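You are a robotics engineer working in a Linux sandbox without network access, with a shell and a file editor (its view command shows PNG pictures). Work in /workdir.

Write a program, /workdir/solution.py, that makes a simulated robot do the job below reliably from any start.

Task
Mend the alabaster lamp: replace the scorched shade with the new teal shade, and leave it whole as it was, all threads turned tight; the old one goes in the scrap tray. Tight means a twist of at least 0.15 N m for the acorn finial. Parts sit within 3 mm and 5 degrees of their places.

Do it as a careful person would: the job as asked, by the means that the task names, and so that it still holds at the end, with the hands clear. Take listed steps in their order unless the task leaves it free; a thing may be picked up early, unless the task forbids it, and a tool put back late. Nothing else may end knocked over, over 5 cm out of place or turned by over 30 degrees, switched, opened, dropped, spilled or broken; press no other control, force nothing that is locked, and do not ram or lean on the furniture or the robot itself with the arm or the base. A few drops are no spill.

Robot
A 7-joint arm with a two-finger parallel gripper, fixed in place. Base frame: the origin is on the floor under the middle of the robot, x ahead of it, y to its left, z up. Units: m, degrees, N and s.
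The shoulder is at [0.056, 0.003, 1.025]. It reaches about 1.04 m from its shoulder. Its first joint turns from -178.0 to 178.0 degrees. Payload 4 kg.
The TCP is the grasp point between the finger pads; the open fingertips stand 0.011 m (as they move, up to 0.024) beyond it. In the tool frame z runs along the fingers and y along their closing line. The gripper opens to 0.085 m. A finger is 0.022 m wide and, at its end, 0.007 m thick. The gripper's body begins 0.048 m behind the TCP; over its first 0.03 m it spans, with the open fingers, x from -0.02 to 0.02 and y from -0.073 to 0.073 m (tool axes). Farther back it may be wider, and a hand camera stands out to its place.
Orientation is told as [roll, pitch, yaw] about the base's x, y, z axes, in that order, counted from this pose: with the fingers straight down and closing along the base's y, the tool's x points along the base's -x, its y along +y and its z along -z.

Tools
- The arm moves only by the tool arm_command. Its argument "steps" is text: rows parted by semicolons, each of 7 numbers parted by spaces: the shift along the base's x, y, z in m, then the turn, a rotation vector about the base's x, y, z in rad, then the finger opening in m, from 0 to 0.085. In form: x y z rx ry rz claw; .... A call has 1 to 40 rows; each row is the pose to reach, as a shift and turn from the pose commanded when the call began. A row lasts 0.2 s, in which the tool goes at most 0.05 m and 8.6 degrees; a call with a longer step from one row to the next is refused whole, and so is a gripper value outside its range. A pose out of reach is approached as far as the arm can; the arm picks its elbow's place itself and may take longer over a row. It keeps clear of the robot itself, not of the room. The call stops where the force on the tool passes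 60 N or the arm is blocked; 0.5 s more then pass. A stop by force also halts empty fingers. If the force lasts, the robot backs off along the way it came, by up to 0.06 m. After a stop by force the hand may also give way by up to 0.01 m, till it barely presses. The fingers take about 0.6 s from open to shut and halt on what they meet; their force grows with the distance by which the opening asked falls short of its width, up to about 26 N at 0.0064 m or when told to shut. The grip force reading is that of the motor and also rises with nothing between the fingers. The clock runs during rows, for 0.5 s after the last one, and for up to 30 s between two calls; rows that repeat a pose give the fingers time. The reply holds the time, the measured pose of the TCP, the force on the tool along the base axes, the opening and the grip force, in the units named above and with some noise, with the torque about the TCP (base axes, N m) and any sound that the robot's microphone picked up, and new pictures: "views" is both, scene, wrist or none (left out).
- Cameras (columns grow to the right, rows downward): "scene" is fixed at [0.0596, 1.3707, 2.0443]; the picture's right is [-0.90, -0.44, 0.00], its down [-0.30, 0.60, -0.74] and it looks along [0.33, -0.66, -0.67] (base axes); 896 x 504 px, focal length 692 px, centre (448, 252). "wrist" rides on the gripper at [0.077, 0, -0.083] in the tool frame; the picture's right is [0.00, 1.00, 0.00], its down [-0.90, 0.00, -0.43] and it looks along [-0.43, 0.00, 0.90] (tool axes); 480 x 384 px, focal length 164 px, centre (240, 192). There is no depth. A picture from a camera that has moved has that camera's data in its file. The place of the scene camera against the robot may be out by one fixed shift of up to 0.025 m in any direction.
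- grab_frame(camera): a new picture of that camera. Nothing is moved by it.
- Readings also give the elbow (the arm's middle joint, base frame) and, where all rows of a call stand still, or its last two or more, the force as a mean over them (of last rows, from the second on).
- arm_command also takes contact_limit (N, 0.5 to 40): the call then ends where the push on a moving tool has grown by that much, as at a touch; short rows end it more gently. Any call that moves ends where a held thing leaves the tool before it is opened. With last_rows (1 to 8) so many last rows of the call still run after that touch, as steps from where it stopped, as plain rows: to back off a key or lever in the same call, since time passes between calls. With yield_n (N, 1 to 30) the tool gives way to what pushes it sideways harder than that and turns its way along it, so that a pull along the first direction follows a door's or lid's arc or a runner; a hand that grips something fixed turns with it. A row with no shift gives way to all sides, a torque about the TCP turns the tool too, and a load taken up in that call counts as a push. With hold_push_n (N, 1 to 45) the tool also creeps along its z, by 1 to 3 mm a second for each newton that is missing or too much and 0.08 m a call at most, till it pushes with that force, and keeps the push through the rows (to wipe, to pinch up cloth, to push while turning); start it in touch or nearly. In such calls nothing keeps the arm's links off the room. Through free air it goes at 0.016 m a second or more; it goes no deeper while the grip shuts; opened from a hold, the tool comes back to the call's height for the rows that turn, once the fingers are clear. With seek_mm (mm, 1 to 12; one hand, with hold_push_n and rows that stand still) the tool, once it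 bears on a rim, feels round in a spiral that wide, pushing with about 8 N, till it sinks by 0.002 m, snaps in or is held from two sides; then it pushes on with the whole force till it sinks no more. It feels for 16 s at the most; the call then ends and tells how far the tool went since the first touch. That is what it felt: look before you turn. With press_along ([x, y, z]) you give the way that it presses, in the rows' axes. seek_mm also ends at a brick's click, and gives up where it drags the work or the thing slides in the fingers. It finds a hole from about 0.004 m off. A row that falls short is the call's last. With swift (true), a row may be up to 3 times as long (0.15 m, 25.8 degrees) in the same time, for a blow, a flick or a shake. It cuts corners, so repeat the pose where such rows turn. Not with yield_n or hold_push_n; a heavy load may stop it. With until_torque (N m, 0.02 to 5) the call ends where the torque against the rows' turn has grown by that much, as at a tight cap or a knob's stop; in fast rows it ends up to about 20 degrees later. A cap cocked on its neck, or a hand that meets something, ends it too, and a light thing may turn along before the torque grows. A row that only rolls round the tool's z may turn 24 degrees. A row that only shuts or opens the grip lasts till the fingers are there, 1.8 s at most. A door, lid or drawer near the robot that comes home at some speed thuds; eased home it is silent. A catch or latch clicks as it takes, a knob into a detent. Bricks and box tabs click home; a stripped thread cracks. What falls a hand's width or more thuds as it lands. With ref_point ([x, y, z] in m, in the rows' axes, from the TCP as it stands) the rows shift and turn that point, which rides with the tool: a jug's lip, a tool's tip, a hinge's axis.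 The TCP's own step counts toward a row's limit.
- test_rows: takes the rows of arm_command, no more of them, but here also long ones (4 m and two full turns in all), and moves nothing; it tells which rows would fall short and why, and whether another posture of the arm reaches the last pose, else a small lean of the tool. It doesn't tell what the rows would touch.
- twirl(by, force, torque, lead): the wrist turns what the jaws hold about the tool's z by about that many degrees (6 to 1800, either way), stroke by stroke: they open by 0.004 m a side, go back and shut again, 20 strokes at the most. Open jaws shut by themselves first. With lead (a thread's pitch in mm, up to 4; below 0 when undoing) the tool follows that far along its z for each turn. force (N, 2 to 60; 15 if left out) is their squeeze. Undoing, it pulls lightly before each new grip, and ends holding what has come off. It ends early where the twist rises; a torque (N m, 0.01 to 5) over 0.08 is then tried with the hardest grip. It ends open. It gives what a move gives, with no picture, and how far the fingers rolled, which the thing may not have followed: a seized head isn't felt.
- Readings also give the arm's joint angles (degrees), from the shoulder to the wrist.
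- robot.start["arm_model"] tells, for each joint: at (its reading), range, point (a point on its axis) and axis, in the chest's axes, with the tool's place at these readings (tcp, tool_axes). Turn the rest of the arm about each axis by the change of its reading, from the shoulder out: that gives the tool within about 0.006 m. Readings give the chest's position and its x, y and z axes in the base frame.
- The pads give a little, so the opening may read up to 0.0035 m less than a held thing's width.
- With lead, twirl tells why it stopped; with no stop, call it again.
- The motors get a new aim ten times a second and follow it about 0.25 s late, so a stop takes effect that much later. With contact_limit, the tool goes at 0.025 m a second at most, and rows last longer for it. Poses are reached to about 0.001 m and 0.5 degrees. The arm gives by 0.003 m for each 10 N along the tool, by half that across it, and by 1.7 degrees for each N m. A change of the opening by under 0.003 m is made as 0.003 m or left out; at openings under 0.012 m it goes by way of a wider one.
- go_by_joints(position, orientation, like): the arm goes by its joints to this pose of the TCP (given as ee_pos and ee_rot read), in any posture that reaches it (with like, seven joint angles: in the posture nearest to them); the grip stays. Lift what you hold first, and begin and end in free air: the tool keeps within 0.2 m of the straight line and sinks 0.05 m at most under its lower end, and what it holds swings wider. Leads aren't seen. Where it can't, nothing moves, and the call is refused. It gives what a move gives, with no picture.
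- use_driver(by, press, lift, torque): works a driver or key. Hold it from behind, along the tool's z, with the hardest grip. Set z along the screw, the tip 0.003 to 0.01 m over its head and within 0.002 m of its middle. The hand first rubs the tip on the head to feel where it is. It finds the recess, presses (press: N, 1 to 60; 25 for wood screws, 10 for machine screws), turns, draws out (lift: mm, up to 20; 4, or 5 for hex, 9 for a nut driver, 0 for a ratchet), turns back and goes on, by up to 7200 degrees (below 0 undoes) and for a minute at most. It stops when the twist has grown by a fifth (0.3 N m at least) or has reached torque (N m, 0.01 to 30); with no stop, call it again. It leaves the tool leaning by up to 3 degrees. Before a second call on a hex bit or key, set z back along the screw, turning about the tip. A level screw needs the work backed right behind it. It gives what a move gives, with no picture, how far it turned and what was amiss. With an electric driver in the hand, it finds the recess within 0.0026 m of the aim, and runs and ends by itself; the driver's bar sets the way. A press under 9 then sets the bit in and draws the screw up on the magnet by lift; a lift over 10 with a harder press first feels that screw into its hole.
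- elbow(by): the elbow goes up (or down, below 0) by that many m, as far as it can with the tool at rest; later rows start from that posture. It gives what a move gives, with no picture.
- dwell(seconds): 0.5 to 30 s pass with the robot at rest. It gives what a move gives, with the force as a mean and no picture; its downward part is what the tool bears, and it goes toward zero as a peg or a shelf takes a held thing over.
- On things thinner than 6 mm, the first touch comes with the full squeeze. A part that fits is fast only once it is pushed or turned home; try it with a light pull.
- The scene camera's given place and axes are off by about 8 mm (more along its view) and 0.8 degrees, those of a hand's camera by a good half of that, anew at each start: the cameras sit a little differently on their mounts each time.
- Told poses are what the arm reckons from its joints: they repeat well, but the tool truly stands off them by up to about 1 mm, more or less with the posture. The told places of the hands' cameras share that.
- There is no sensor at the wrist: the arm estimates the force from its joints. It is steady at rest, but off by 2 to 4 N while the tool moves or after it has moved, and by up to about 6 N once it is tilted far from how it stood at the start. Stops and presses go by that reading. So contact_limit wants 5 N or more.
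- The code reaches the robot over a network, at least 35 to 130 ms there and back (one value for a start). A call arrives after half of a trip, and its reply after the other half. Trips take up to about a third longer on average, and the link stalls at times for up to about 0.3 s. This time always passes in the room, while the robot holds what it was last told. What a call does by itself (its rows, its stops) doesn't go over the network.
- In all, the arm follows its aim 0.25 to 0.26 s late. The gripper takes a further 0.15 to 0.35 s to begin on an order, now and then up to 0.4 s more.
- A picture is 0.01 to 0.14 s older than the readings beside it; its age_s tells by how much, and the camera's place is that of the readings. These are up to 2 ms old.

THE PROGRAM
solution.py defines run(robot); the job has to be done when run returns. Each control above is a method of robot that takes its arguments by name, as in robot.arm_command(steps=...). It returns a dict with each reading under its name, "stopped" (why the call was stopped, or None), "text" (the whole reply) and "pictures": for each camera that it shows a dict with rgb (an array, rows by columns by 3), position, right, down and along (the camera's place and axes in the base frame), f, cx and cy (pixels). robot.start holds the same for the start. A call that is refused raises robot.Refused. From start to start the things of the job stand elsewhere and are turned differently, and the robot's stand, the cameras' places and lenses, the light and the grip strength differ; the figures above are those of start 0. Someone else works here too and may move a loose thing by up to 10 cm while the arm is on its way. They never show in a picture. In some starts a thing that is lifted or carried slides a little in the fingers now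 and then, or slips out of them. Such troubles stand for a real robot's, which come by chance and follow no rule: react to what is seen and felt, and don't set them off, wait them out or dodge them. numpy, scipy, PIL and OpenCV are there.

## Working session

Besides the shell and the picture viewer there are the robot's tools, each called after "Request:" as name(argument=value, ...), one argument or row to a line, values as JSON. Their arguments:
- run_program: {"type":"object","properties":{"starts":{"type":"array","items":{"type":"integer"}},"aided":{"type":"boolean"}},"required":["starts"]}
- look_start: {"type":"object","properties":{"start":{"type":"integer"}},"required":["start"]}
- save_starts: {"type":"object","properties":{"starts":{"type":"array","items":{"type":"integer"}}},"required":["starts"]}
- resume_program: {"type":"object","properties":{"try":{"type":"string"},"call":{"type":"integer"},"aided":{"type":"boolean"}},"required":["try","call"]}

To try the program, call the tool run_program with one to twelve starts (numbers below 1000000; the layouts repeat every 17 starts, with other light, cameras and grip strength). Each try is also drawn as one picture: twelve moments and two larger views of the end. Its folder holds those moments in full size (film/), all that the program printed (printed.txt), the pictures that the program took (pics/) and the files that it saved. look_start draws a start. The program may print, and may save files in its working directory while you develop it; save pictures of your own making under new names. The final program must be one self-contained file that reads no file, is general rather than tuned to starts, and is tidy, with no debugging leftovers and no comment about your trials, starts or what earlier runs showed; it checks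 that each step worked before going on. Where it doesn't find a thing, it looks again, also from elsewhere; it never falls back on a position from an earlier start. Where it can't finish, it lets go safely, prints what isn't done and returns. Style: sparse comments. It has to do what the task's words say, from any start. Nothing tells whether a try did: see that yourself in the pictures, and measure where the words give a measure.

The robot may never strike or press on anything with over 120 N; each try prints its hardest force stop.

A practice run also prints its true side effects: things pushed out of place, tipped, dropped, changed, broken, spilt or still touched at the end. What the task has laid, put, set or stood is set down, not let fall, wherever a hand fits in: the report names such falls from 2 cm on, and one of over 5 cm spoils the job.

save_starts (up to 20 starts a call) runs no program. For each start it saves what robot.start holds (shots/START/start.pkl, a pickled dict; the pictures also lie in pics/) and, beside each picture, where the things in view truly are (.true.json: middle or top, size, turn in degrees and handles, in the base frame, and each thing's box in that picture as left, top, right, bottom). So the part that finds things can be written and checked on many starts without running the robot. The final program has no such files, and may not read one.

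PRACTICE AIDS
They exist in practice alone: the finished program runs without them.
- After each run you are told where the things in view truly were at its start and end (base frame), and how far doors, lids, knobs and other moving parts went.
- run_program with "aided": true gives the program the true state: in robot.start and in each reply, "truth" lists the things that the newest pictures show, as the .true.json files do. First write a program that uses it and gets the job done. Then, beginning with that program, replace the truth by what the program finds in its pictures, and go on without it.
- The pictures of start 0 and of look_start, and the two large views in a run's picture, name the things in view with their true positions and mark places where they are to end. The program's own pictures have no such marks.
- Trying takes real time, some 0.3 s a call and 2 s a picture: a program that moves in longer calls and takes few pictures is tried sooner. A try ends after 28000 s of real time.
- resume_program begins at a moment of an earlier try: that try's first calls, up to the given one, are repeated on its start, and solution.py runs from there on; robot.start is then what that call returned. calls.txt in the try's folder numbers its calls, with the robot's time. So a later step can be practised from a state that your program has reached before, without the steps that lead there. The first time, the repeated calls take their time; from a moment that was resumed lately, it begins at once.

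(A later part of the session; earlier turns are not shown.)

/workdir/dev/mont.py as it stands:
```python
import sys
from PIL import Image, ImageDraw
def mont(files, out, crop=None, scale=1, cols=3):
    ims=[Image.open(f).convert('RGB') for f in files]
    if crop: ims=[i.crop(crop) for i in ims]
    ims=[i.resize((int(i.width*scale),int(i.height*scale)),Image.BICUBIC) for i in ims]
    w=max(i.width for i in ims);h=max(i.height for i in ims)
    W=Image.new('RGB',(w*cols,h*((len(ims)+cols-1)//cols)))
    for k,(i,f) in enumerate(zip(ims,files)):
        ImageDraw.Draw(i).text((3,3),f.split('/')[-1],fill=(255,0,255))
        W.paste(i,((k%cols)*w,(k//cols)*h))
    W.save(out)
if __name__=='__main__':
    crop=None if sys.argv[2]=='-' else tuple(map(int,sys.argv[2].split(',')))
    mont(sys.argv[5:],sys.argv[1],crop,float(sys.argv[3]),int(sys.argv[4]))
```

Request:
resume_program(
  try="007_start9",
  call=120,
  aided=true,
)

```text
start 9: the program ran to its end; ended at 475 s after 67 calls; force stops 0; side effects: none; picture: runs/011_start9/film.png
truly, at the start (base frame, m): new teal shade middle [0.531, 0.414, 0.792], turned -149.0 degrees; diffuser disc middle [0.52, 0.15, 0.936], turned -90.0 degrees; copper rosette middle [0.52, 0.15, 0.947], turned -90.0 degrees; acorn finial middle [0.52, 0.15, 0.967], turned -90.0 degrees; scorched shade middle [0.52, 0.151, 0.878], turned -90.0 degrees; scrap tray top [0.5, -0.17, 0.743], turned -90.0 degrees; pygmy bulb middle [0.52, 0.15, 0.859], turned -90.0 degrees; alabaster lamp base middle [0.52, 0.15, 0.85], turned -90.0 degrees
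truly, at the end (base frame, m): new teal shade middle [0.531, 0.414, 0.792], turned -149.0 degrees; diffuser disc middle [0.502, -0.171, 0.75], turned -90.0 degrees; copper rosette middle [0.709, -0.154, 0.745], turned -91.0 degrees; acorn finial middle [0.69, 0.051, 0.755], turned -45.0 degrees; scorched shade middle [0.52, 0.151, 0.878], turned -90.0 degrees; scrap tray top [0.5, -0.17, 0.743], turned -90.0 degrees; pygmy bulb middle [0.52, 0.15, 0.859], turned -90.0 degrees; alabaster lamp base middle [0.52, 0.15, 0.85], turned -90.0 degrees; scrap tray middle [0.5, -0.17, 0.755], turned -90.0 degrees
.2, -0.1, -0.2] Mz -0.03 w 0.0304 0.0 j3,7 -2.0 71.2 stopped in row 8: the force on the tool changed by as much as was aske 
     scorched [0.521, 0.151, 0.878] y-90.0 t0
grip 387.1 [0.5205, 0.1506, 0.9574] [0.3, 0.0, -89.6] F [-4.0, -1.3, 16.2] Mz -0.2 w 0.0203 44.3 j3,7 -2.1 71.3  
lift 389.5 [0.5195, 0.1496, 0.99] [-0.2, -0.3, -90.1] F [-1.0, 1.1, -1.7] Mz -0.02 w 0.0203 43.7 j3,7 -2.3 70.9  
     scorched [0.521, 0.151, 0.878] y-90.0 t0; base [0.52, 0.15, 0.85] y-90.0 t0
down 397.4 [0.5206, 0.1509, 0.9751] [-0.2, 0.1, -90.1] F [0.5, 0.0, 0.8] Mz -0.21 w 0.0203 44.3 j3,7 -2.8 70.9  
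0.0005
     scorched [0.521, 0.151, 0.878] y-90.0 t0; base [0.52, 0.15, 0.85] y-90.0 t0
down 405.3 [0.5206, 0.1501, 0.9849] [-0.2, 0.1, -89.6] F [-1.5, -0.6, -0.4] Mz -0.05 w 0.0203 43.7 j3,7 -3.4 71.3 stopped in row 12: the force on the tool changed by as much as was ask 
0.001
     scorched [0.521, 0.151, 0.878] y-90.0 t0; base [0.52, 0.15, 0.85] y-90.0 t0
down 413.6 [0.5194, 0.1497, 0.975] [0.1, -0.1, -90.1] F [0.2, 0.2, 1.1] Mz -0.05 w 0.0203 43.6 j3,7 -3.7 70.3  
-0.001
     scorched [0.521, 0.151, 0.878] y-90.0 t0; base [0.52, 0.15, 0.85] y-90.0 t0
down 420.8 [0.5217, 0.1499, 0.9865] [0.0, -0.1, -90.1] F [-1.3, -0.7, 0.0] Mz -0.14 w 0.0203 43.8 j3,7 -4.1 70.2 stopped in row 11: the force on the tool changed by as much as was ask 
0.0015
     scorched [0.521, 0.151, 0.878] y-90.0 t0; base [0.52, 0.15, 0.85] y-90.0 t0
down 428.7 [0.5189, 0.1499, 0.9755] [0.1, -0.1, -90.1] F [-0.8, 0.3, 0.6] Mz -0.07 w 0.0203 43.9 j3,7 -4.5 69.8  
-0.0015
     scorched [0.521, 0.151, 0.878] y-90.0 t0; base [0.52, 0.15, 0.85] y-90.0 t0
down 435.2 [0.5222, 0.1504, 0.987] [-0.2, -0.2, -90.1] F [-2.5, 0.7, 1.1] Mz -0.05 w 0.0203 43.5 j3,7 -4.9 69.8 stopped in row 8: the force on the tool changed by as much as was aske 
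0.002
     scorched [0.521, 0.151, 0.878] y-90.0 t0; base [0.52, 0.15, 0.85] y-90.0 t0
down 443.1 [0.5188, 0.15, 0.9759] [0.0, -0.2, -89.6] F [2.8, 2.1, 1.9] Mz -0.01 w 0.0203 43.6 j3,7 -5.5 70.0  
-0.003
     scorched [0.52, 0.151, 0.878] y-90.0 t0; base [0.52, 0.15, 0.85] y-90.0 t0
lift 447.4 [0.5199, 0.1506, 1.0996] [0.0, -0.2, -90.1] F [0.1, 0.3, -1.2] Mz -0.11 w 0.0203 43.8 j3,7 -5.9 70.0  
     scorched [0.52, 0.151, 0.878] y-90.0 t0; base [0.52, 0.15, 0.85] y-90.0 t0
     scorched [0.52, 0.151, 0.878] y-90.0 t0
down 458.7 [0.5008, -0.1696, 0.8501] [-0.1, -0.3, -90.0] F [-0.5, 1.3, 0.8] Mz -0.14 w 0.0203 43.8 j3,7 -1.3 109.7  
     scorched [0.52, 0.151, 0.878] y-90.0 t0
```

```bash
cd /workdir; R=$(ls -d runs/* | tail -1); echo $R; head -22 $R/printed.txt | cut -c1-150;  python3 dev/mont.py pics/a.png 160,130,320,290 2.8 4 $(ls $R/pics/*wrist.png | tail -19 | sed -n '2,4p;12,19p')
```

```text
runs/011_start9
     scorched [0.521, 0.151, 0.878] y-90.0 t0; disc [0.521, 0.15, 0.936] y-91.0 t0; rosette [0.709, -0.154, 0.745] y-91.0 t0; finial [0.69, 0.051, 0.7
gbj 379.6 [0.5197, 0.15, 1.0301] [-0.1, 0.2, -90.2] F [-0.7, 0.2, 0.0] Mz -0.15 w 0.0304 0.1 j3,7 -1.4 71.5  
down 382.9 [0.5201, 0.1502, 0.9565] [0.1, -0.3, -89.7] F [-0.2, -0.1, -0.2] Mz -0.03 w 0.0304 0.0 j3,7 -2.0 71.2 stopped in row 8: the force on the to
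     scorched [0.521, 0.151, 0.878] y-90.0 t0
grip 387.1 [0.5205, 0.1506, 0.9574] [0.3, 0.0, -89.6] F [-4.0, -1.3, 16.2] Mz -0.2 w 0.0203 44.3 j3,7 -2.1 71.3  
lift 389.5 [0.5195, 0.1496, 0.99] [-0.2, -0.3, -90.1] F [-1.0, 1.1, -1.7] Mz -0.02 w 0.0203 43.7 j3,7 -2.3 70.9  
     scorched [0.521, 0.151, 0.878] y-90.0 t0; base [0.52, 0.15, 0.85] y-90.0 t0
down 397.4 [0.5206, 0.1509, 0.9751] [-0.2, 0.1, -90.1] F [0.5, 0.0, 0.8] Mz -0.21 w 0.0203 44.3 j3,7 -2.8 70.9  
0.0005
     scorched [0.521, 0.151, 0.878] y-90.0 t0; base [0.52, 0.15, 0.85] y-90.0 t0
down 405.3 [0.5206, 0.1501, 0.9849] [-0.2, 0.1, -89.6] F [-1.5, -0.6, -0.4] Mz -0.05 w 0.0203 43.7 j3,7 -3.4 71.3 stopped in row 12: the force on the 
0.001
     scorched [0.521, 0.151, 0.878] y-90.0 t0; base [0.52, 0.15, 0.85] y-90.0 t0
down 413.6 [0.5194, 0.1497, 0.975] [0.1, -0.1, -90.1] F [0.2, 0.2, 1.1] Mz -0.05 w 0.0203 43.6 j3,7 -3.7 70.3  
-0.001
     scorched [0.521, 0.151, 0.878] y-90.0 t0; base [0.52, 0.15, 0.85] y-90.0 t0
down 420.8 [0.5217, 0.1499, 0.9865] [0.0, -0.1, -90.1] F [-1.3, -0.7, 0.0] Mz -0.14 w 0.0203 43.8 j3,7 -4.1 70.2 stopped in row 11: the force on the t
0.0015
     scorched [0.521, 0.151, 0.878] y-90.0 t0; base [0.52, 0.15, 0.85] y-90.0 t0
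down 428.7 [0.5189, 0.1499, 0.9755] [0.1, -0.1, -90.1] F [-0.8, 0.3, 0.6] Mz -0.07 w 0.0203 43.9 j3,7 -4.5 69.8  
-0.0015
     scorched [0.521, 0.151, 0.878] y-90.0 t0; base [0.52, 0.15, 0.85] y-90.0 t0
```

View /workdir/pics/a.png

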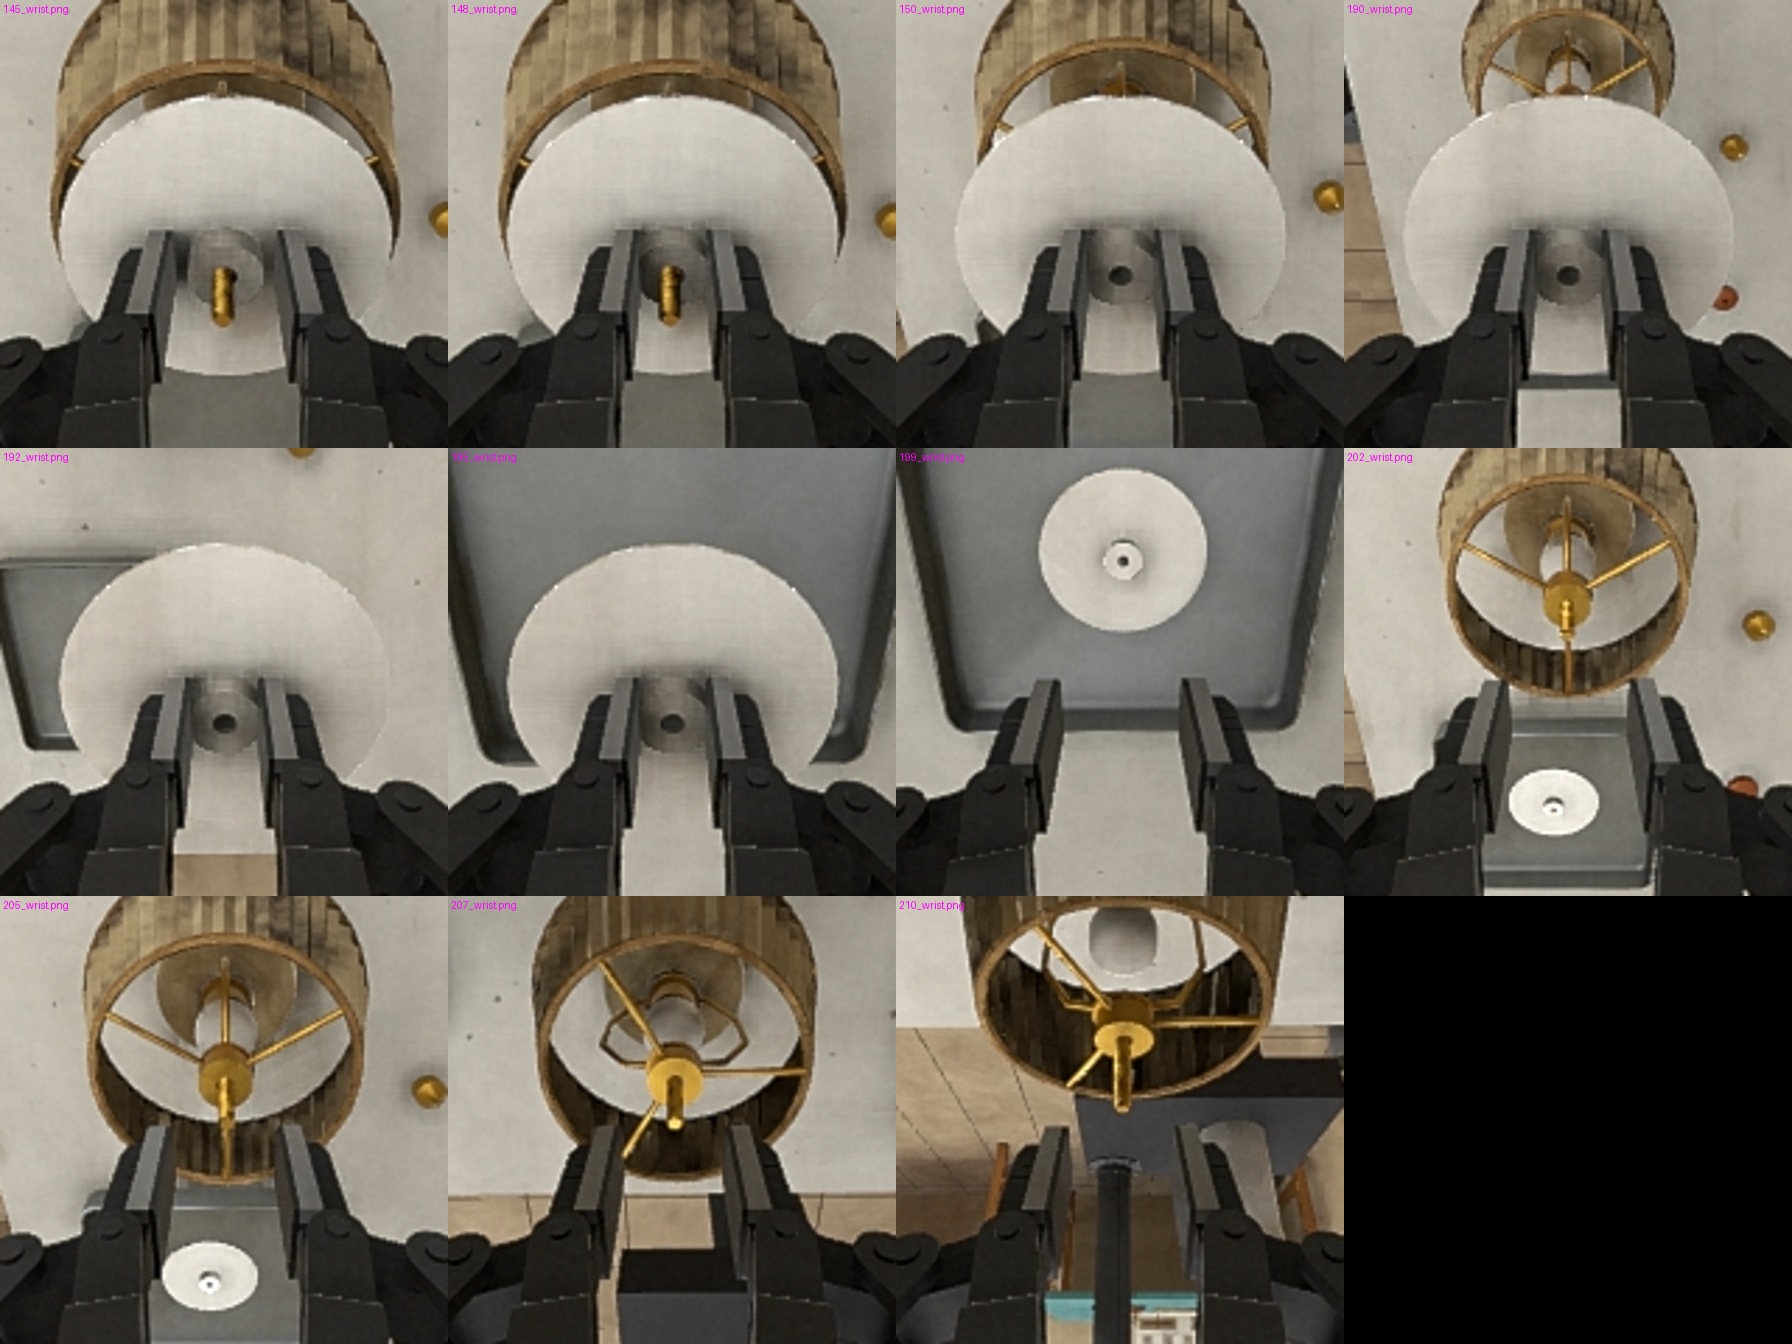

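```bash
cd /workdir; cat > dev/motion.py <<'EOF'
import numpy as np
import cv2
from scipy.optimize import least_squares
from scipy.spatial.transform import Rotation

UP = np.array([0.0, 0.0, 1.0])
FLIP = np.diag([-1.0, 1.0, -1.0])
STRETCH = 0.992
OPEN = 0.085


class Trouble(Exception):
    """The job can't go on."""


def at(xy, z):
    return np.array([xy[0], xy[1], z])


def wrap(angle, period=360.0):
    return (angle + period / 2) % period - period / 2


def heading(degrees):
    return np.array([np.cos(np.radians(degrees)), np.sin(np.radians(degrees))])


def tip_length(opening):
    """How far the fingertips stand beyond the TCP."""
    return np.interp(opening, [0.0, 0.025, 0.045, 0.065, 0.085], [0.024, 0.0238, 0.022, 0.018, 0.011])


class Arm:
    """Absolute moves. A pose is a TCP position, a yaw, and a lean away from the shoulder."""

    def __init__(self, robot):
        self.robot = robot
        self.claw = OPEN
        model = robot.start["arm_model"]
        joints = np.array(model["point"])
        self.shoulder = at(joints[0], joints[1][2]) + robot.start["chest position"]
        self.span = np.linalg.norm(joints[3] - joints[1]) + np.linalg.norm(joints[5] - joints[3])
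        self.hand = np.linalg.norm(model["tcp"] - joints[5])
        self.adopt(robot.start)

    @property
    def position(self):
        return np.array(self.state["ee_pos"], float)

    @property
    def turn(self):
        return Rotation.from_euler("xyz", self.state["ee_rot"], degrees=True)

    @property
    def width(self):
        return self.state["grip_width"]

    def azimuth(self, p):
        return np.degrees(np.arctan2(p[1] - self.shoulder[1], p[0] - self.shoulder[0]))

    def radius(self, p):
        return np.linalg.norm(np.asarray(p)[:2] - self.shoulder[:2])

    def easy_yaw(self, p):
        """The yaw at which the last joint is in the middle of its range."""
        return self.azimuth(p) - 180.0

    def attitude(self, p, yaw, lean=0.0):
        side = at(heading(self.azimuth(p) - 90), 0.0)
        return Rotation.from_rotvec(side * np.radians(lean)) * Rotation.from_euler("z", yaw, degrees=True)

    def lean_needed(self, p, stretch=STRETCH):
        leans = np.arange(0.0, 60.0, 0.25)
        out = self.radius(p) - self.hand * np.sin(np.radians(leans))
        up = p[2] + self.hand * np.cos(np.radians(leans)) - self.shoulder[2]
        fits = np.hypot(out, up) <= stretch * self.span
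        return leans[np.argmax(fits)] if fits.any() else leans[-1]

    def adopt(self, reply):
        self.state = reply
        self.aim, self.aim_turn = self.position, self.turn
        w = self.turn.as_quat()
        easy = self.easy_yaw(self.aim)
        self.yaw = easy + wrap(np.degrees(2 * np.arctan2(w[2], w[3])) - easy)
        self.lean = 0.0
        return reply

    def send(self, poses, **options):
        """Runs (position, yaw, lean) rows; tells whether all of them ran."""
        for first in range(0, len(poses), 40):
            batch = poses[first:first + 40]
            turns = [self.attitude(*pose) for pose in batch]
            rows = [[*(pose[0] - self.aim), *(turn * self.aim_turn.inv()).as_rotvec(), self.claw]
                    for pose, turn in zip(batch, turns)]
            steps = "; ".join(" ".join(f"{v:.5f}" for v in row) for row in rows)
            begin = self.aim
            self.state = self.robot.arm_command(steps=steps, **options)
            last = len(batch) - 1
            if self.state["stopped"]:
                last = int(np.argmin([np.linalg.norm(pose[0] - self.position) + 0.1 * (turn * self.turn.inv()).magnitude()
                                      for pose, turn in zip(batch, turns)]))
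            self.aim, self.yaw, self.lean = batch[last]
            self.aim_turn = turns[last]
            if self.state["stopped"]:
                way = batch[last][0] - (batch[last - 1][0] if last else begin)
                self.aim = self.aim + way * (way @ (self.position - self.aim)) / max(way @ way, 1e-12)
            if np.linalg.norm(self.position - self.aim) > 0.003:
                self.aim = self.position
            if (self.turn * self.aim_turn.inv()).magnitude() > np.radians(2):
                self.aim_turn = self.turn
            if self.state["stopped"]:
                return False
        return True

    def line(self, begin, end, step, pivot):
        (p0, yaw0, lean0), (p1, yaw1, lean1) = begin, end
        count = int(max(1, np.ceil(np.linalg.norm(p1 - p0) / step), np.ceil(abs(yaw1 - yaw0) / 7)))
        while True:
            poses = [begin]
            for s in np.arange(1, count + 1) / count:
                p = p0 + s * (p1 - p0)
                poses.append((p, yaw0 + s * (yaw1 - yaw0), max(lean0 + s * (lean1 - lean0), self.lean_needed(p))))
            turns = [self.attitude(*pose) for pose in poses]
            if max((b * a.inv()).magnitude() for a, b in zip(turns, turns[1:])) < np.radians(7.5) or count > 80:
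                return poses[1:]
            count += 1

    def move(self, *targets, yaw=None, lean=0.0, claw=None, step=0.03, pivot=0.0, **options):
        """Straight lines through the targets, leaning outward where the reach asks for it."""
        self.claw = self.claw if claw is None else claw
        targets = [np.array(t, float) for t in targets]
        easy = self.easy_yaw(targets[-1])
        yaw = self.yaw if yaw is None else easy + wrap(yaw - easy)
        lengths = np.cumsum([np.linalg.norm((b - a)[:2]) + 1e-6 for a, b in zip([self.aim] + targets, targets)])
        poses = [(self.aim, self.yaw, self.lean)]
        for target, done in zip(targets, lengths / lengths[-1]):
            end = (target, self.yaw + done * (yaw - self.yaw), max(done * lean, self.lean_needed(target)))
            poses += self.line(poses[-1], end, step, pivot)
        arrived = self.send(poses[1:], **options)
        if arrived and not options and len(poses) > 3:
            self.aim = self.aim + 0.3 * (self.position - self.aim)
        return arrived

    def feel_down(self, z, force=5.0, step=0.002):
        """Sinks to z at most; tells whether something was met on the way."""
        return not self.move(at(self.aim, z), lean=self.lean, step=step, contact_limit=force)

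    def jaws(self, opening):
        self.claw = opening
        self.state = self.robot.arm_command(steps=f"0 0 0 0 0 0 {opening:.4f}; " * 2 + f"0 0 0 0 0 0 {opening:.4f}")
        return self.width

    def unfold(self, p):
        """Goes to p in the plain posture: elbow up, last joint centred."""
        azimuth = self.azimuth(p)
        self.adopt(self.robot.go_by_joints(position=[float(v) for v in p], orientation=[0.0, 0.0, float(wrap(azimuth - 180))],
                                           like=[float(azimuth), 15.0, 0.0, 70.0, 0.0, 95.0, 0.0]))

    def raise_elbow(self):
        if abs(self.state["joint angles"][2]) > 20:
            self.state = self.robot.elbow(by=0.3)

    def twirl(self, **options):
        yaw = self.yaw
        self.adopt(self.robot.twirl(**options))
        joints = self.state["joint angles"]
        easy = self.easy_yaw(self.aim) + joints[6] + 0.6 * (joints[2] * -1) * 0.8
        self.yaw = easy + wrap(self.yaw - easy)
        return self.state["stopped"] or ""
EOF
cat > dev/aided.py <<'EOF'

import pickle
LOG=[]
def run(robot):
    a=Arm(robot)
    def show(tag):
        l=a.state; print(tag,l['time'],l['ee_pos'],l['ee_rot'],l['force'],'w',l['grip_width'],'j',[round(v) for v in l['joint angles']],(l['stopped'] or '')[:60],[ (k,v) for k,v in l.items() if 'sound' in k or 'hear' in k])
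    def pic(tag,cam='wrist'):
        r=robot.grab_frame(camera=cam); LOG.append((tag,{k:v for k,v in a.state.items() if k!='pictures'},r)); pickle.dump(LOG,open('log.pkl','wb')); return r
    known={}
    def T(r,name):
        for x in r['truth']:
            if 'centre' in x or x['name'] not in known: known[x['name']]=x
        x=[v for k,v in known.items() if name in k][0]
        return x
    def tr(r,*names):
        print('    ','; '.join(f"{n} {T(r,n).get('centre')} y{T(r,n)['yaw']} t{T(r,n).get('tilt')}" for n in names))
    L=np.array(T(robot.start,'finial')['centre'][:2]); tray=np.array(T(robot.start,'tray').get('top',L+[-0.02,-0.32])[:2])
    a.move(at(a.aim,1.22),yaw=None) if 0 else a.adopt(robot.arm_command(steps='; '.join(f'0 0 {(1.22-a.aim[2])*i/4:.4f} 0 0 0 0.085' for i in range(1,5))))
    a.unfold([0.45,0.08,1.22]); show('unfold'); a.move([0.5,0.08,1.22],yaw=-180,lean=10); pic('survey'); pic('survey','scene')
    E=a.easy_yaw(L)
    for dy,z,off in ((0,1.06,0),(90,1.03,0),(90,1.005,0),(-90,1.005,0),(0,1.005,0)):
        a.move(at(L,z),yaw=E+dy,claw=0.06 if z<1.02 else 0.085); show('cal'); pic('cal')
    a.raise_elbow(); show('elbow')
    a.move(at(L,0.965),claw=0.045,step=0.01); a.feel_down(0.945,step=0.001); show('touch'); pic('touch')
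    a.move(at(L,0.9785),step=0.005)
    for i in range(4):
        s=a.twirl(by=-900,lead=-1); show('twirl')
        if s: break
    a.claw=0.0; tr(pic('finial_off'),'finial','base')
    a.move(at(a.aim,1.0),step=0.01); show('up')
    toward=(a.shoulder[:2]-L)/a.radius(L)
    def travel(xy,z,yaw=None,high=1.02,**k):
        ok=a.move(at(a.aim,max(high,a.aim[2])),at(xy,high),at(xy,z),yaw=a.easy_yaw(xy)+60 if yaw is None else yaw,**k)
        if not ok: show('travel stop')
        a.raise_elbow()
    spots={'finial':L+[-0.02,-0.16],'rosette':L+[-0.135,0.09],'disc':L+[-0.115,-0.13]}
    foot={'finial':0.952,'rosette':0.942,'disc':0.93,'scorched':0.826,'teal':0.826}
    grip={'finial':0.0255,'rosette':0.025,'disc':0.0275,'scorched':0.1215,'teal':0.1215}
    opening={'finial':0.04,'rosette':0.046,'disc':0.038,'scorched':0.036,'teal':0.036}
    def yaw_at(xy): return np.degrees(np.arctan2(*(L-xy)[::-1]))
    def park(n):
        xy=spots[n]; y=a.easy_yaw(xy)+np.clip(wrap(yaw_at(xy)-a.easy_yaw(xy)),-110,110)
        travel(xy,0.74+grip[n]+0.012,yaw=y); tr(pic(n+'_held'),n); a.feel_down(0.74+grip[n]-0.008); show('park'); a.jaws(opening[n]); a.move(at(a.aim,0.81)); tr(pic(n+'_parked'),n)
    park('finial')
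    for n in ('rosette','disc','scorched'):
        travel(L,1.005,claw=opening[n],yaw=-90 if n=='scorched' else None); r=pic(n+'_on'); L=np.array(T(r,'bulb' if any('bulb' in x['name'] for x in r['truth']) else 'disc' if n!='scorched' else n)['centre'][:2])
        a.move(at(L,foot[n]+grip[n]+0.008),step=0.01); a.feel_down(foot[n]+grip[n]-(0.012 if n=='scorched' else 0),step=0.001); show('at '+n); pic(n+'_at')
        if n=='scorched': a.move(at(L,max(a.aim[2]+0.0005,foot[n]+grip[n]-0.003)))
        a.jaws(0); show('grip'); pic(n+'_held'); a.move(at(L,0.995),step=0.006); show('lift'); tr(pic(n+'_lifted'),n)
        if n!='scorched': park(n)
    a.move(at(L+0.02*toward,1.11),step=0.015); show('high'); tr(pic('scorched_high'),'scorched')
    travel(tray,0.885,high=1.11); tr(pic('scorched_tray'),'scorched'); a.feel_down(0.85); show('tray'); a.jaws(0.036); a.move(at(a.aim,0.92)); tr(pic('scorched_set'),'scorched')
    for dy in (60,-20):
        travel(L,1.005,yaw=E+dy,claw=0.06); pic('stud')
    pic('stud','scene')
    N=np.array(T(r,'teal')['centre'][:2])
    for k in range(4):
        lean=a.lean_needed(at(N,0.89),0.985)
        t=T(pic('teal_far'),'teal'); N=np.array(t['centre'][:2]); e=a.easy_yaw(N)
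        y=e if lean else e+wrap(t['yaw']-e,120)
        travel(N,0.885,yaw=y,lean=lean,claw=0.036); show('teal'); t=T(pic('teal_pre'),'teal'); print(t)
        if np.linalg.norm(t['centre'][:2]-N)>0.003: continue
        a.feel_down(0.85,step=0.001); show('teal at'); pic('teal_at'); a.move(a.aim+[0,0,0.0005],lean=lean); a.jaws(0); show('grip'); z=a.aim[2]
        a.move(at(a.aim,z+0.02),lean=lean,step=0.005); tr(pic('teal_held'),'teal')
        if not lean: break
        N=a.shoulder[:2]+(N-a.shoulder[:2])*0.68/a.radius(N); a.move(at(N,z+0.02),lean=lean,step=0.015); a.feel_down(z-0.005); show('set'); a.jaws(0.036); a.move(at(N,0.92),lean=lean)
    def mount(n):
        a.feel_down(foot[n]+grip[n]-0.006); show('mount '+n); tr(pic(n+'_mounted'),n,'base')
    a.move(at(a.aim,1.11),at(L+0.02*toward,1.11),step=0.025); pic('teal_high'); a.move(at(L,0.998),step=0.01); tr(pic('teal_hover'),'teal','base'); mount('teal'); a.jaws(0.036); a.move(at(L,1.005)); tr(pic('teal_on'),'teal')
    for n in ('disc','rosette','finial'):
        for k in range(3):
            xy=spots[n]; y=a.easy_yaw(xy)+np.clip(wrap(yaw_at(xy)-a.easy_yaw(xy)),-110,110)
            travel(xy,0.81,yaw=y,claw=opening[n]); pic(n+'_table'); a.move(at(xy,0.785)); t=T(pic(n+'_table'),n); spots[n]=np.array(t['centre'][:2])
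            if np.linalg.norm(spots[n]-xy)<0.004: break
            print('moved',n,xy,spots[n])
        a.move(at(spots[n],0.74+grip[n]),step=0.005); a.jaws(0); show('grip '+n); pic(n+'_held')
        travel(L,1.0); tr(pic(n+'_hover'),n,'base'); mount(n)
        if n!='finial': a.jaws(opening[n]); a.move(at(L,1.005)); tr(pic(n+'_on'),n)
    for i in range(3):
        s=a.twirl(by=900,lead=1,torque=0.22); show('twirl'); print(a.state.get('fingers rolled'))
        if s: break
    tr(pic('tight'),'finial','rosette','disc','teal','base'); a.move(at(L,1.03)); pic('end')
EOF
cat dev/motion.py dev/aided.py > solution.py; python3 -c "import solution"
```

```text
(no output)
```

Request:
run_program(
  starts=[15,2,6,10],
  aided=true,
)

```text
start 15: the program ran to its end; ended at 512 s after 151 calls; force stops 2, the hardest at 80 N; side effects: mend base tipped; mend shade on the floor; mend diffuser on the floor; mend rosette on the floor; mend base was pushed out of place; mend old shade was dropped, not set down; picture: runs/012_start15/film.png
truly, at the start (base frame, m): new teal shade middle [0.634, 0.387, 0.792], turned -87.0 degrees; diffuser disc middle [0.72, 0.05, 0.936], turned -90.0 degrees; copper rosette middle [0.72, 0.05, 0.947], turned -90.0 degrees; acorn finial middle [0.72, 0.05, 0.967], turned -90.0 degrees; scorched shade middle [0.72, 0.051, 0.878], turned -90.0 degrees; scrap tray top [0.7, -0.27, 0.743], turned -90.0 degrees; pygmy bulb middle [0.72, 0.05, 0.859], turned -90.0 degrees
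truly, at the end (base frame, m): acorn finial middle [0.732, -0.125, 0.755], turned 129.0 degrees; scorched shade middle [0.695, 0.145, 0.833], turned -27.0 degrees; scrap tray top [0.701, -0.272, 0.743], turned -90.0 degrees; alabaster lamp base middle [0.535, 0.096, 0.776], turned -101.0 degrees; pygmy bulb middle [0.525, 0.097, 0.774], turned -101.0 degrees; scrap tray middle [0.701, -0.272, 0.755], turned -90.0 degrees; leaflet middle [1.048, 0.28, 0.873], turned -81.0 degrees
 0.8609] [-0.1, 0.4, -85.4] [-2.0, -1.5, 3.5] w 0.0205 j [31, 65, -13, 32, 12, 84, 57]  []
     teal [0.634, 0.387, 0.811] y-86.0 t0
     teal [0.72, 0.05, 0.93] y-86.0 t0; base [0.72, 0.05, 0.85] y-90.0 t0
mount teal 407.7 [0.72, 0.0509, 0.9644] [-0.4, 0.2, -85.4] [-2.7, -0.2, -0.1] w 0.0205 j [1, 57, -13, 30, 10, 94, 87] stopped in row 21: the force on the tool changed by as much  []
     teal [0.72, 0.05, 0.895] y-86.0 t0; base [0.72, 0.05, 0.85] y-90.0 t0
     teal [0.72, 0.051, 0.894] y-87.0 t1
grip disc 424.5 [0.6063, -0.0789, 0.7675] [-0.1, 0.5, 63.1] [-2.1, -0.2, -0.9] w 0.0221 j [-1, 51, 13, 83, -13, 47, -99]  []
     disc [0.721, 0.051, 0.979] y-90.0 t1; base [0.72, 0.05, 0.85] y-90.0 t0
mount disc 438.3 [0.7196, 0.0498, 0.9617] [-0.2, 0.3, -114.3] [-1.7, -0.3, -0.7] w 0.0221 j [0, 57, -17, 32, 14, 92, 57] stopped in row 24: the force on the tool changed by as much  []
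     disc [0.72, 0.051, 0.94] y-90.0 t1; base [0.72, 0.05, 0.85] y-90.0 t0
     disc [0.72, 0.05, 0.939] y-89.0 t9
grip rosette 451.2 [0.5857, 0.1397, 0.7652] [-0.1, 0.4, -53.7] [0.1, -0.2, 0.7] w 0.034 j [12, 50, -5, 85, 5, 46, 108]  []
     rosette [0.72, 0.05, 0.98] y-90.0 t0; base [0.72, 0.05, 0.85] y-90.0 t0
mount rosette 460.3 [0.7202, 0.0495, 0.9713] [-0.1, 0.5, -114.0] [-2.2, -0.1, 1.3] w 0.034 j [5, 56, 5, 31, -5, 93, 63] stopped in row 18: the force on the tool changed by as much  []
     rosette [0.721, 0.05, 0.951] y-90.0 t0; base [0.72, 0.05, 0.85] y-90.0 t0
     rosette [0.721, 0.05, 0.95] y-88.0 t9
travel stop 470.3 [0.7023, -0.1101, 0.851] [-0.6, 0.2, 85.0] [-1.0, -0.8, -5.2] w 0.0428 j [-1, 57, 24, 53, -21, 73, -75] stopped in row 32: the force on the tool passed its limit at []
grip finial 476.5 [0.7184, -0.1155, 0.8426] [-3.3, 0.6, 82.7] [-1.6, 2.2, 3.4] w 0.0129 j [-4, 57, 15, 52, -13, 69, -81]  []
     finial [0.732, -0.125, 0.755] y129.0 t0; base [0.536, 0.095, 0.779] y-100.0 t97
mount finial 487.4 [0.7194, 0.0494, 0.9708] [0.7, -0.1, -115.9] [-2.7, 0.3, -1.3] w 0.0108 j [3, 55, -4, 33, 4, 92, 59]  [('heard', 'thud')]
     finial [0.732, -0.125, 0.755] y129.0 t0; base [0.535, 0.096, 0.776] y-101.0 t99
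twirl 510.2 [0.7198, 0.0503, 0.9684] [0.7, 0.5, -156.1] [-1.3, -0.4, -0.1] w 0.0 j [4, 55, 0, 34, 0, 91, 20] the grip shut on nothing [('heard', 'thud')]
220.0
     finial [0.732, -0.125, 0.755] y129.0 t0; rosette [0.484, 0.348, 0.005] y176.0 t180; disc [1.25, 0.276, 0.006] y38.0 t0; teal [0.383, 0.098, 0.052] y-124.0 t180; base [0.535, 0.096, 0.776] y-101.0 t99

start 2: the program ran to its end; ended at 687 s after 165 calls; force stops 0; side effects: none; picture: runs/012_start2/film.png
truly, at the start (base frame, m): new teal shade middle [0.735, 0.466, 0.792], turned 157.0 degrees; diffuser disc middle [0.67, 0.15, 0.936], turned -90.0 degrees; copper rosette middle [0.67, 0.15, 0.947], turned -90.0 degrees; acorn finial middle [0.67, 0.15, 0.967], turned -90.0 degrees; scorched shade middle [0.67, 0.151, 0.878], turned -90.0 degrees; scrap tray top [0.65, -0.17, 0.743], turned -90.0 degrees
truly, at the end (base frame, m): new teal shade middle [0.672, 0.151, 0.878], turned 158.0 degrees; diffuser disc middle [0.671, 0.151, 0.936], turned -87.0 degrees; copper rosette middle [0.671, 0.151, 0.947], turned -89.0 degrees; acorn finial middle [0.67, 0.151, 0.967], turned 144.0 degrees; scorched shade middle [0.651, -0.17, 0.796], turned -135.0 degrees; pygmy bulb middle [0.67, 0.151, 0.859], turned -87.0 degrees; alabaster lamp base middle [0.67, 0.151, 0.85], turned -87.0 degrees; scrap tray middle [0.65, -0.17, 0.755], turned -90.0 degrees
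eal [0.62, 0.385, 0.811] y155.0 t0
     teal [0.67, 0.15, 0.929] y155.0 t0; base [0.67, 0.15, 0.85] y-90.0 t0
mount teal 433.8 [0.6698, 0.1497, 0.9468] [0.0, 0.2, 154.9] [-0.7, 0.0, 1.7] w 0.0203 j [14, 49, 2, 50, -1, 81, -38] stopped in row 29: the force on the tool changed by as much  []
     teal [0.67, 0.15, 0.878] y155.0 t0; base [0.67, 0.15, 0.85] y-90.0 t0
     teal [0.67, 0.15, 0.878] y155.0 t0
grip disc 445.4 [0.5569, 0.0208, 0.768] [-0.1, 0.2, 72.5] [-0.3, -0.4, 0.3] w 0.0215 j [12, 46, 16, 96, -17, 41, -96]  []
     disc [0.67, 0.152, 0.978] y-90.0 t0; base [0.67, 0.15, 0.85] y-90.0 t0
mount disc 459.2 [0.6703, 0.1495, 0.958] [-0.1, -0.1, -106.3] [-0.8, -0.4, 0.6] w 0.0215 j [7, 50, -17, 47, 13, 84, 54] stopped in row 25: the force on the tool changed by as much  []
     disc [0.671, 0.151, 0.936] y-90.0 t0; base [0.67, 0.15, 0.85] y-90.0 t0
     disc [0.671, 0.151, 0.936] y-90.0 t0
grip rosette 472.6 [0.5361, 0.2404, 0.7648] [0.0, 0.0, -43.2] [0.5, -0.3, 0.6] w 0.0336 j [21, 49, -10, 87, 10, 44, 102]  []
     rosette [0.67, 0.149, 0.981] y-91.0 t0; base [0.67, 0.15, 0.85] y-90.0 t0
mount rosette 482.2 [0.6703, 0.1499, 0.9667] [0.1, 0.2, -106.2] [0.2, 0.0, 0.6] w 0.0336 j [15, 48, 3, 47, -3, 85, 61] stopped in row 20: the force on the tool changed by as much  []
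     rosette [0.67, 0.15, 0.947] y-91.0 t0; base [0.67, 0.15, 0.85] y-90.0 t0
     rosette [0.67, 0.15, 0.947] y-91.0 t0
grip finial 498.1 [0.651, -0.0089, 0.7656] [0.1, 0.0, 83.0] [-0.1, -0.2, 1.2] w 0.0261 j [8, 55, 17, 74, -18, 54, -84]  []
     finial [0.671, 0.151, 0.989] y157.0 t0; base [0.67, 0.15, 0.85] y-90.0 t0
mount finial 508.6 [0.67, 0.151, 0.9837] [0.0, 0.0, -106.3] [-1.3, 0.2, -0.1] w 0.0261 j [9, 49, -13, 43, 10, 88, 56] stopped in row 10: the force on the tool changed by as much  []
     finial [0.67, 0.152, 0.973] y157.0 t0; base [0.67, 0.152, 0.85] y-90.0 t0
twirl 572.6 [0.6703, 0.1515, 0.9818] [-0.4, -0.3, 73.0] [-0.4, -0.7, -1.1] w 0.04 j [21, 48, 21, 46, -15, 88, -114]  []
900.0
twirl 631.9 [0.6704, 0.1519, 0.9799] [-0.6, 0.1, 22.4] [-0.7, -0.9, -0.7] w 0.0389 j [24, 50, 30, 45, -22, 89, -161]  []
770.0
twirl 685.2 [0.6701, 0.1518, 0.9787] [0.2, 0.7, 99.6] [0.1, 0.5, 0.0] w 0.0383 j [20, 49, 16, 44, -11, 88, -89] the twist at the wrist rose to the torque asked for []
516.0
     finial [0.67, 0.151, 0.967] y144.0 t0; rosette [0.671, 0.151, 0.947] y-89.0 t0; disc [0.671, 0.151, 0.936] y-87.0 t0; teal [0.672, 0.151, 0.878] y158.0 t0; base [0.67, 0.151, 0.85] y-87.0 t0

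start 6: the program ran to its end; ended at 626 s after 155 calls; force stops 0; side effects: none; picture: runs/012_start6/film.png
truly, at the start (base frame, m): new teal shade middle [0.476, 0.346, 0.792], turned -162.0 degrees; diffuser disc middle [0.57, 0.05, 0.936], turned -90.0 degrees; copper rosette middle [0.57, 0.05, 0.947], turned -90.0 degrees; acorn finial middle [0.57, 0.05, 0.967], turned -90.0 degrees; scorched shade middle [0.57, 0.051, 0.878], turned -90.0 degrees; scrap tray top [0.55, -0.27, 0.743], turned -90.0 degrees; pygmy bulb middle [0.57, 0.05, 0.859], turned -90.0 degrees; alabaster lamp base middle [0.57, 0.05, 0.85], turned -90.0 degrees
truly, at the end (base frame, m): new teal shade middle [0.57, 0.05, 0.878], turned -162.0 degrees; diffuser disc middle [0.57, 0.049, 0.936], turned -79.0 degrees; copper rosette middle [0.571, 0.049, 0.947], turned -90.0 degrees; acorn finial middle [0.57, 0.05, 0.967], turned 143.0 degrees; scorched shade middle [0.551, -0.27, 0.796], turned -149.0 degrees; scrap tray top [0.55, -0.27, 0.743], turned -90.0 degrees; pygmy bulb middle [0.57, 0.05, 0.859], turned -90.0 degrees; alabaster lamp base middle [0.57, 0.05, 0.85], turned -90.0 degrees; scrap tray middle [0.55, -0.27, 0.755], turned -90.0 degrees
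l [0.475, 0.346, 0.811] y-162.0 t0
     teal [0.569, 0.049, 0.928] y-162.0 t0; base [0.57, 0.05, 0.85] y-90.0 t0
mount teal 370.6 [0.5703, 0.0503, 0.9471] [0.0, 0.0, -162.0] [-1.8, -0.3, 1.2] w 0.0205 j [7, 32, 3, 81, -2, 67, 14] stopped in row 29: the force on the tool changed by as much  []
     teal [0.57, 0.05, 0.878] y-162.0 t0; base [0.57, 0.05, 0.85] y-90.0 t0
     teal [0.57, 0.05, 0.878] y-162.0 t0
grip disc 385.1 [0.455, -0.0801, 0.7676] [0.1, -0.1, 58.6] [-1.0, -0.7, 1.7] w 0.022 j [-3, 38, 13, 115, -17, 28, -94]  []
     disc [0.57, 0.049, 0.978] y-79.0 t0; base [0.57, 0.05, 0.85] y-90.0 t0
mount disc 398.9 [0.5699, 0.0499, 0.9574] [0.1, -0.1, -114.5] [-2.1, 1.1, 1.0] w 0.0211 j [-6, 33, -19, 80, 11, 69, 51] stopped in row 25: the force on the tool changed by as much  []
     disc [0.57, 0.049, 0.936] y-78.0 t0; base [0.57, 0.05, 0.85] y-90.0 t0
     disc [0.57, 0.049, 0.936] y-78.0 t0
grip rosette 411.7 [0.4346, 0.1401, 0.765] [0.0, -0.1, -49.3] [-1.7, -0.5, 1.9] w 0.0341 j [8, 40, -17, 115, 23, 28, 89]  []
     rosette [0.57, 0.049, 0.981] y-90.0 t0; base [0.57, 0.05, 0.85] y-90.0 t0
mount rosette 421.1 [0.5707, 0.0499, 0.967] [0.1, 0.1, -114.3] [-2.5, 2.1, 1.4] w 0.0341 j [-1, 32, -10, 79, 6, 70, 56] stopped in row 19: the force on the tool changed by as much  []
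     rosette [0.57, 0.049, 0.947] y-90.0 t0; base [0.57, 0.05, 0.85] y-90.0 t0
     rosette [0.57, 0.049, 0.947] y-90.0 t0
grip finial 436.3 [0.5499, -0.1096, 0.7656] [0.0, -0.2, 83.1] [-2.4, 0.3, 0.5] w 0.0255 j [-5, 46, 13, 95, -15, 41, -72]  []
     finial [0.57, 0.05, 0.989] y156.0 t0; base [0.57, 0.05, 0.85] y-90.0 t0
mount finial 448.1 [0.57, 0.05, 0.9834] [0.0, -0.1, -114.1] [-1.3, 0.4, 0.2] w 0.0255 j [4, 30, -3, 77, 2, 72, 59] stopped in row 10: the force on the tool changed by as much  []
     finial [0.57, 0.05, 0.973] y156.0 t0; base [0.57, 0.05, 0.85] y-90.0 t0
twirl 510.9 [0.57, 0.0502, 0.9805] [0.2, -0.2, 65.2] [-1.9, 0.0, -1.7] w 0.0385 j [24, 32, 32, 78, -17, 74, -106]  []
900.0
twirl 571.8 [0.5693, 0.0505, 0.9779] [0.4, -0.4, -14.9] [-1.3, 0.1, -0.7] w 0.0385 j [36, 38, 55, 80, -31, 78, -175]  []
800.0
twirl 625.0 [0.5701, 0.0494, 0.9786] [-0.7, -0.2, 99.2] [-2.9, 0.3, -1.8] w 0.0385 j [20, 31, 24, 79, -13, 72, -76] the twist at the wrist rose to the torque asked for []
464.0
     finial [0.57, 0.05, 0.967] y143.0 t0; rosette [0.571, 0.049, 0.947] y-90.0 t0; disc [0.57, 0.049, 0.936] y-79.0 t0; teal [0.57, 0.05, 0.878] y-162.0 t0; base [0.57, 0.05, 0.85] y-90.0 t0

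start 10: the program ran to its end; ended at 617 s after 153 calls; force stops 0; side effects: mend old shade was dropped, not set down; picture: runs/012_start10/film.png
truly, at the start (base frame, m): new teal shade middle [0.503, 0.443, 0.792], turned 155.0 degrees; diffuser disc middle [0.57, 0.15, 0.936], turned -90.0 degrees; copper rosette middle [0.57, 0.15, 0.947], turned -90.0 degrees; acorn finial middle [0.57, 0.15, 0.967], turned -90.0 degrees; scorched shade middle [0.57, 0.151, 0.878], turned -90.0 degrees; scrap tray top [0.55, -0.17, 0.743], turned -90.0 degrees; pygmy bulb middle [0.57, 0.15, 0.859], turned -90.0 degrees; alabaster lamp base middle [0.57, 0.15, 0.85], turned -90.0 degrees
truly, at the end (base frame, m): new teal shade middle [0.57, 0.151, 0.878], turned 153.0 degrees; diffuser disc middle [0.57, 0.151, 0.936], turned -92.0 degrees; copper rosette middle [0.57, 0.151, 0.947], turned -96.0 degrees; acorn finial middle [0.57, 0.15, 0.967], turned -51.0 degrees; scorched shade middle [0.55, 0.158, 0.796], turned -71.0 degrees; scrap tray top [0.55, -0.17, 0.743], turned -90.0 degrees; alabaster lamp base middle [0.57, 0.15, 0.85], turned -90.0 degrees; leaflet middle [0.877, 0.348, 0.873], turned -79.0 degrees; scrap tray middle [0.55, -0.17, 0.755], turned -90.0 degrees
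10, 69, 44]  []
     teal [0.504, 0.444, 0.811] y155.0 t0
     teal [0.571, 0.15, 0.929] y155.0 t0; base [0.57, 0.15, 0.85] y-90.0 t0
mount teal 371.2 [0.5704, 0.1491, 0.9576] [0.1, 0.3, -84.8] [-0.2, 1.6, 2.9] w 0.0216 j [8, 35, -13, 75, 8, 70, 73] stopped in row 24: the force on the tool changed by as much  []
     teal [0.572, 0.149, 0.889] y155.0 t0; base [0.57, 0.15, 0.85] y-90.0 t0
     teal [0.57, 0.15, 0.878] y155.0 t2
grip disc 387.5 [0.4548, 0.0186, 0.7678] [0.4, 0.1, 73.0] [0.3, 0.7, 1.7] w 0.0216 j [6, 38, 5, 116, -6, 27, -104]  []
     disc [0.57, 0.148, 0.979] y-90.0 t0; base [0.57, 0.15, 0.85] y-90.0 t0
mount disc 402.4 [0.5702, 0.1503, 0.9583] [0.3, 0.1, -103.7] [-0.8, 0.5, 2.6] w 0.0216 j [3, 36, -25, 75, 15, 71, 48] stopped in row 25: the force on the tool changed by as much  []
     disc [0.571, 0.149, 0.937] y-90.0 t0; base [0.57, 0.15, 0.85] y-90.0 t0
     disc [0.57, 0.149, 0.936] y-90.0 t2
grip rosette 415.4 [0.4349, 0.2404, 0.765] [0.2, 0.1, -37.5] [0.2, 0.6, 1.8] w 0.0331 j [20, 43, -18, 106, 22, 34, 90]  []
     rosette [0.57, 0.15, 0.98] y-94.0 t1; base [0.57, 0.15, 0.85] y-90.0 t0
mount rosette 424.8 [0.5699, 0.15, 0.9679] [0.4, 0.3, -103.5] [0.4, 1.8, 4.0] w 0.0328 j [11, 34, -10, 75, 6, 71, 56] stopped in row 20: the force on the tool changed by as much  []
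     rosette [0.57, 0.15, 0.948] y-94.0 t1; base [0.57, 0.15, 0.85] y-90.0 t0
     rosette [0.57, 0.15, 0.947] y-95.0 t2
grip finial 440.2 [0.5499, -0.0112, 0.7651] [0.1, 0.3, 83.0] [0.6, 0.3, 2.0] w 0.0256 j [8, 45, 15, 98, -16, 39, -82]  []
     finial [0.57, 0.149, 0.99] y163.0 t0; base [0.57, 0.15, 0.85] y-90.0 t0
mount finial 451.0 [0.57, 0.1507, 0.983] [0.0, 0.1, -103.9] [0.1, 1.4, 1.5] w 0.0256 j [6, 34, -19, 72, 11, 75, 52] stopped in row 12: the force on the tool changed by as much  []
     finial [0.57, 0.15, 0.973] y164.0 t0; base [0.57, 0.15, 0.85] y-90.0 t0
twirl 513.6 [0.5697, 0.1508, 0.9801] [-1.1, -0.2, 76.0] [1.3, 1.2, 1.1] w 0.0384 j [30, 33, 23, 75, -13, 73, -110]  []
900.0
twirl 575.4 [0.5694, 0.1501, 0.9786] [0.0, -1.5, 5.3] [0.4, 1.2, 0.9] w 0.0384 j [40, 36, 43, 76, -25, 75, -172]  []
790.0
twirl 616.2 [0.5695, 0.1502, 0.9769] [-1.3, -0.5, 80.8] [0.5, 1.6, 1.4] w 0.0384 j [30, 33, 24, 76, -13, 72, -105] the twist at the wrist rose to the torque asked for []
282.0
     finial [0.57, 0.15, 0.967] y-51.0 t0; rosette [0.57, 0.151, 0.947] y-96.0 t1; disc [0.57, 0.151, 0.936] y-92.0 t1; teal [0.57, 0.151, 0.878] y153.0 t1; base [0.57, 0.15, 0.85] y-90.0 t0
```

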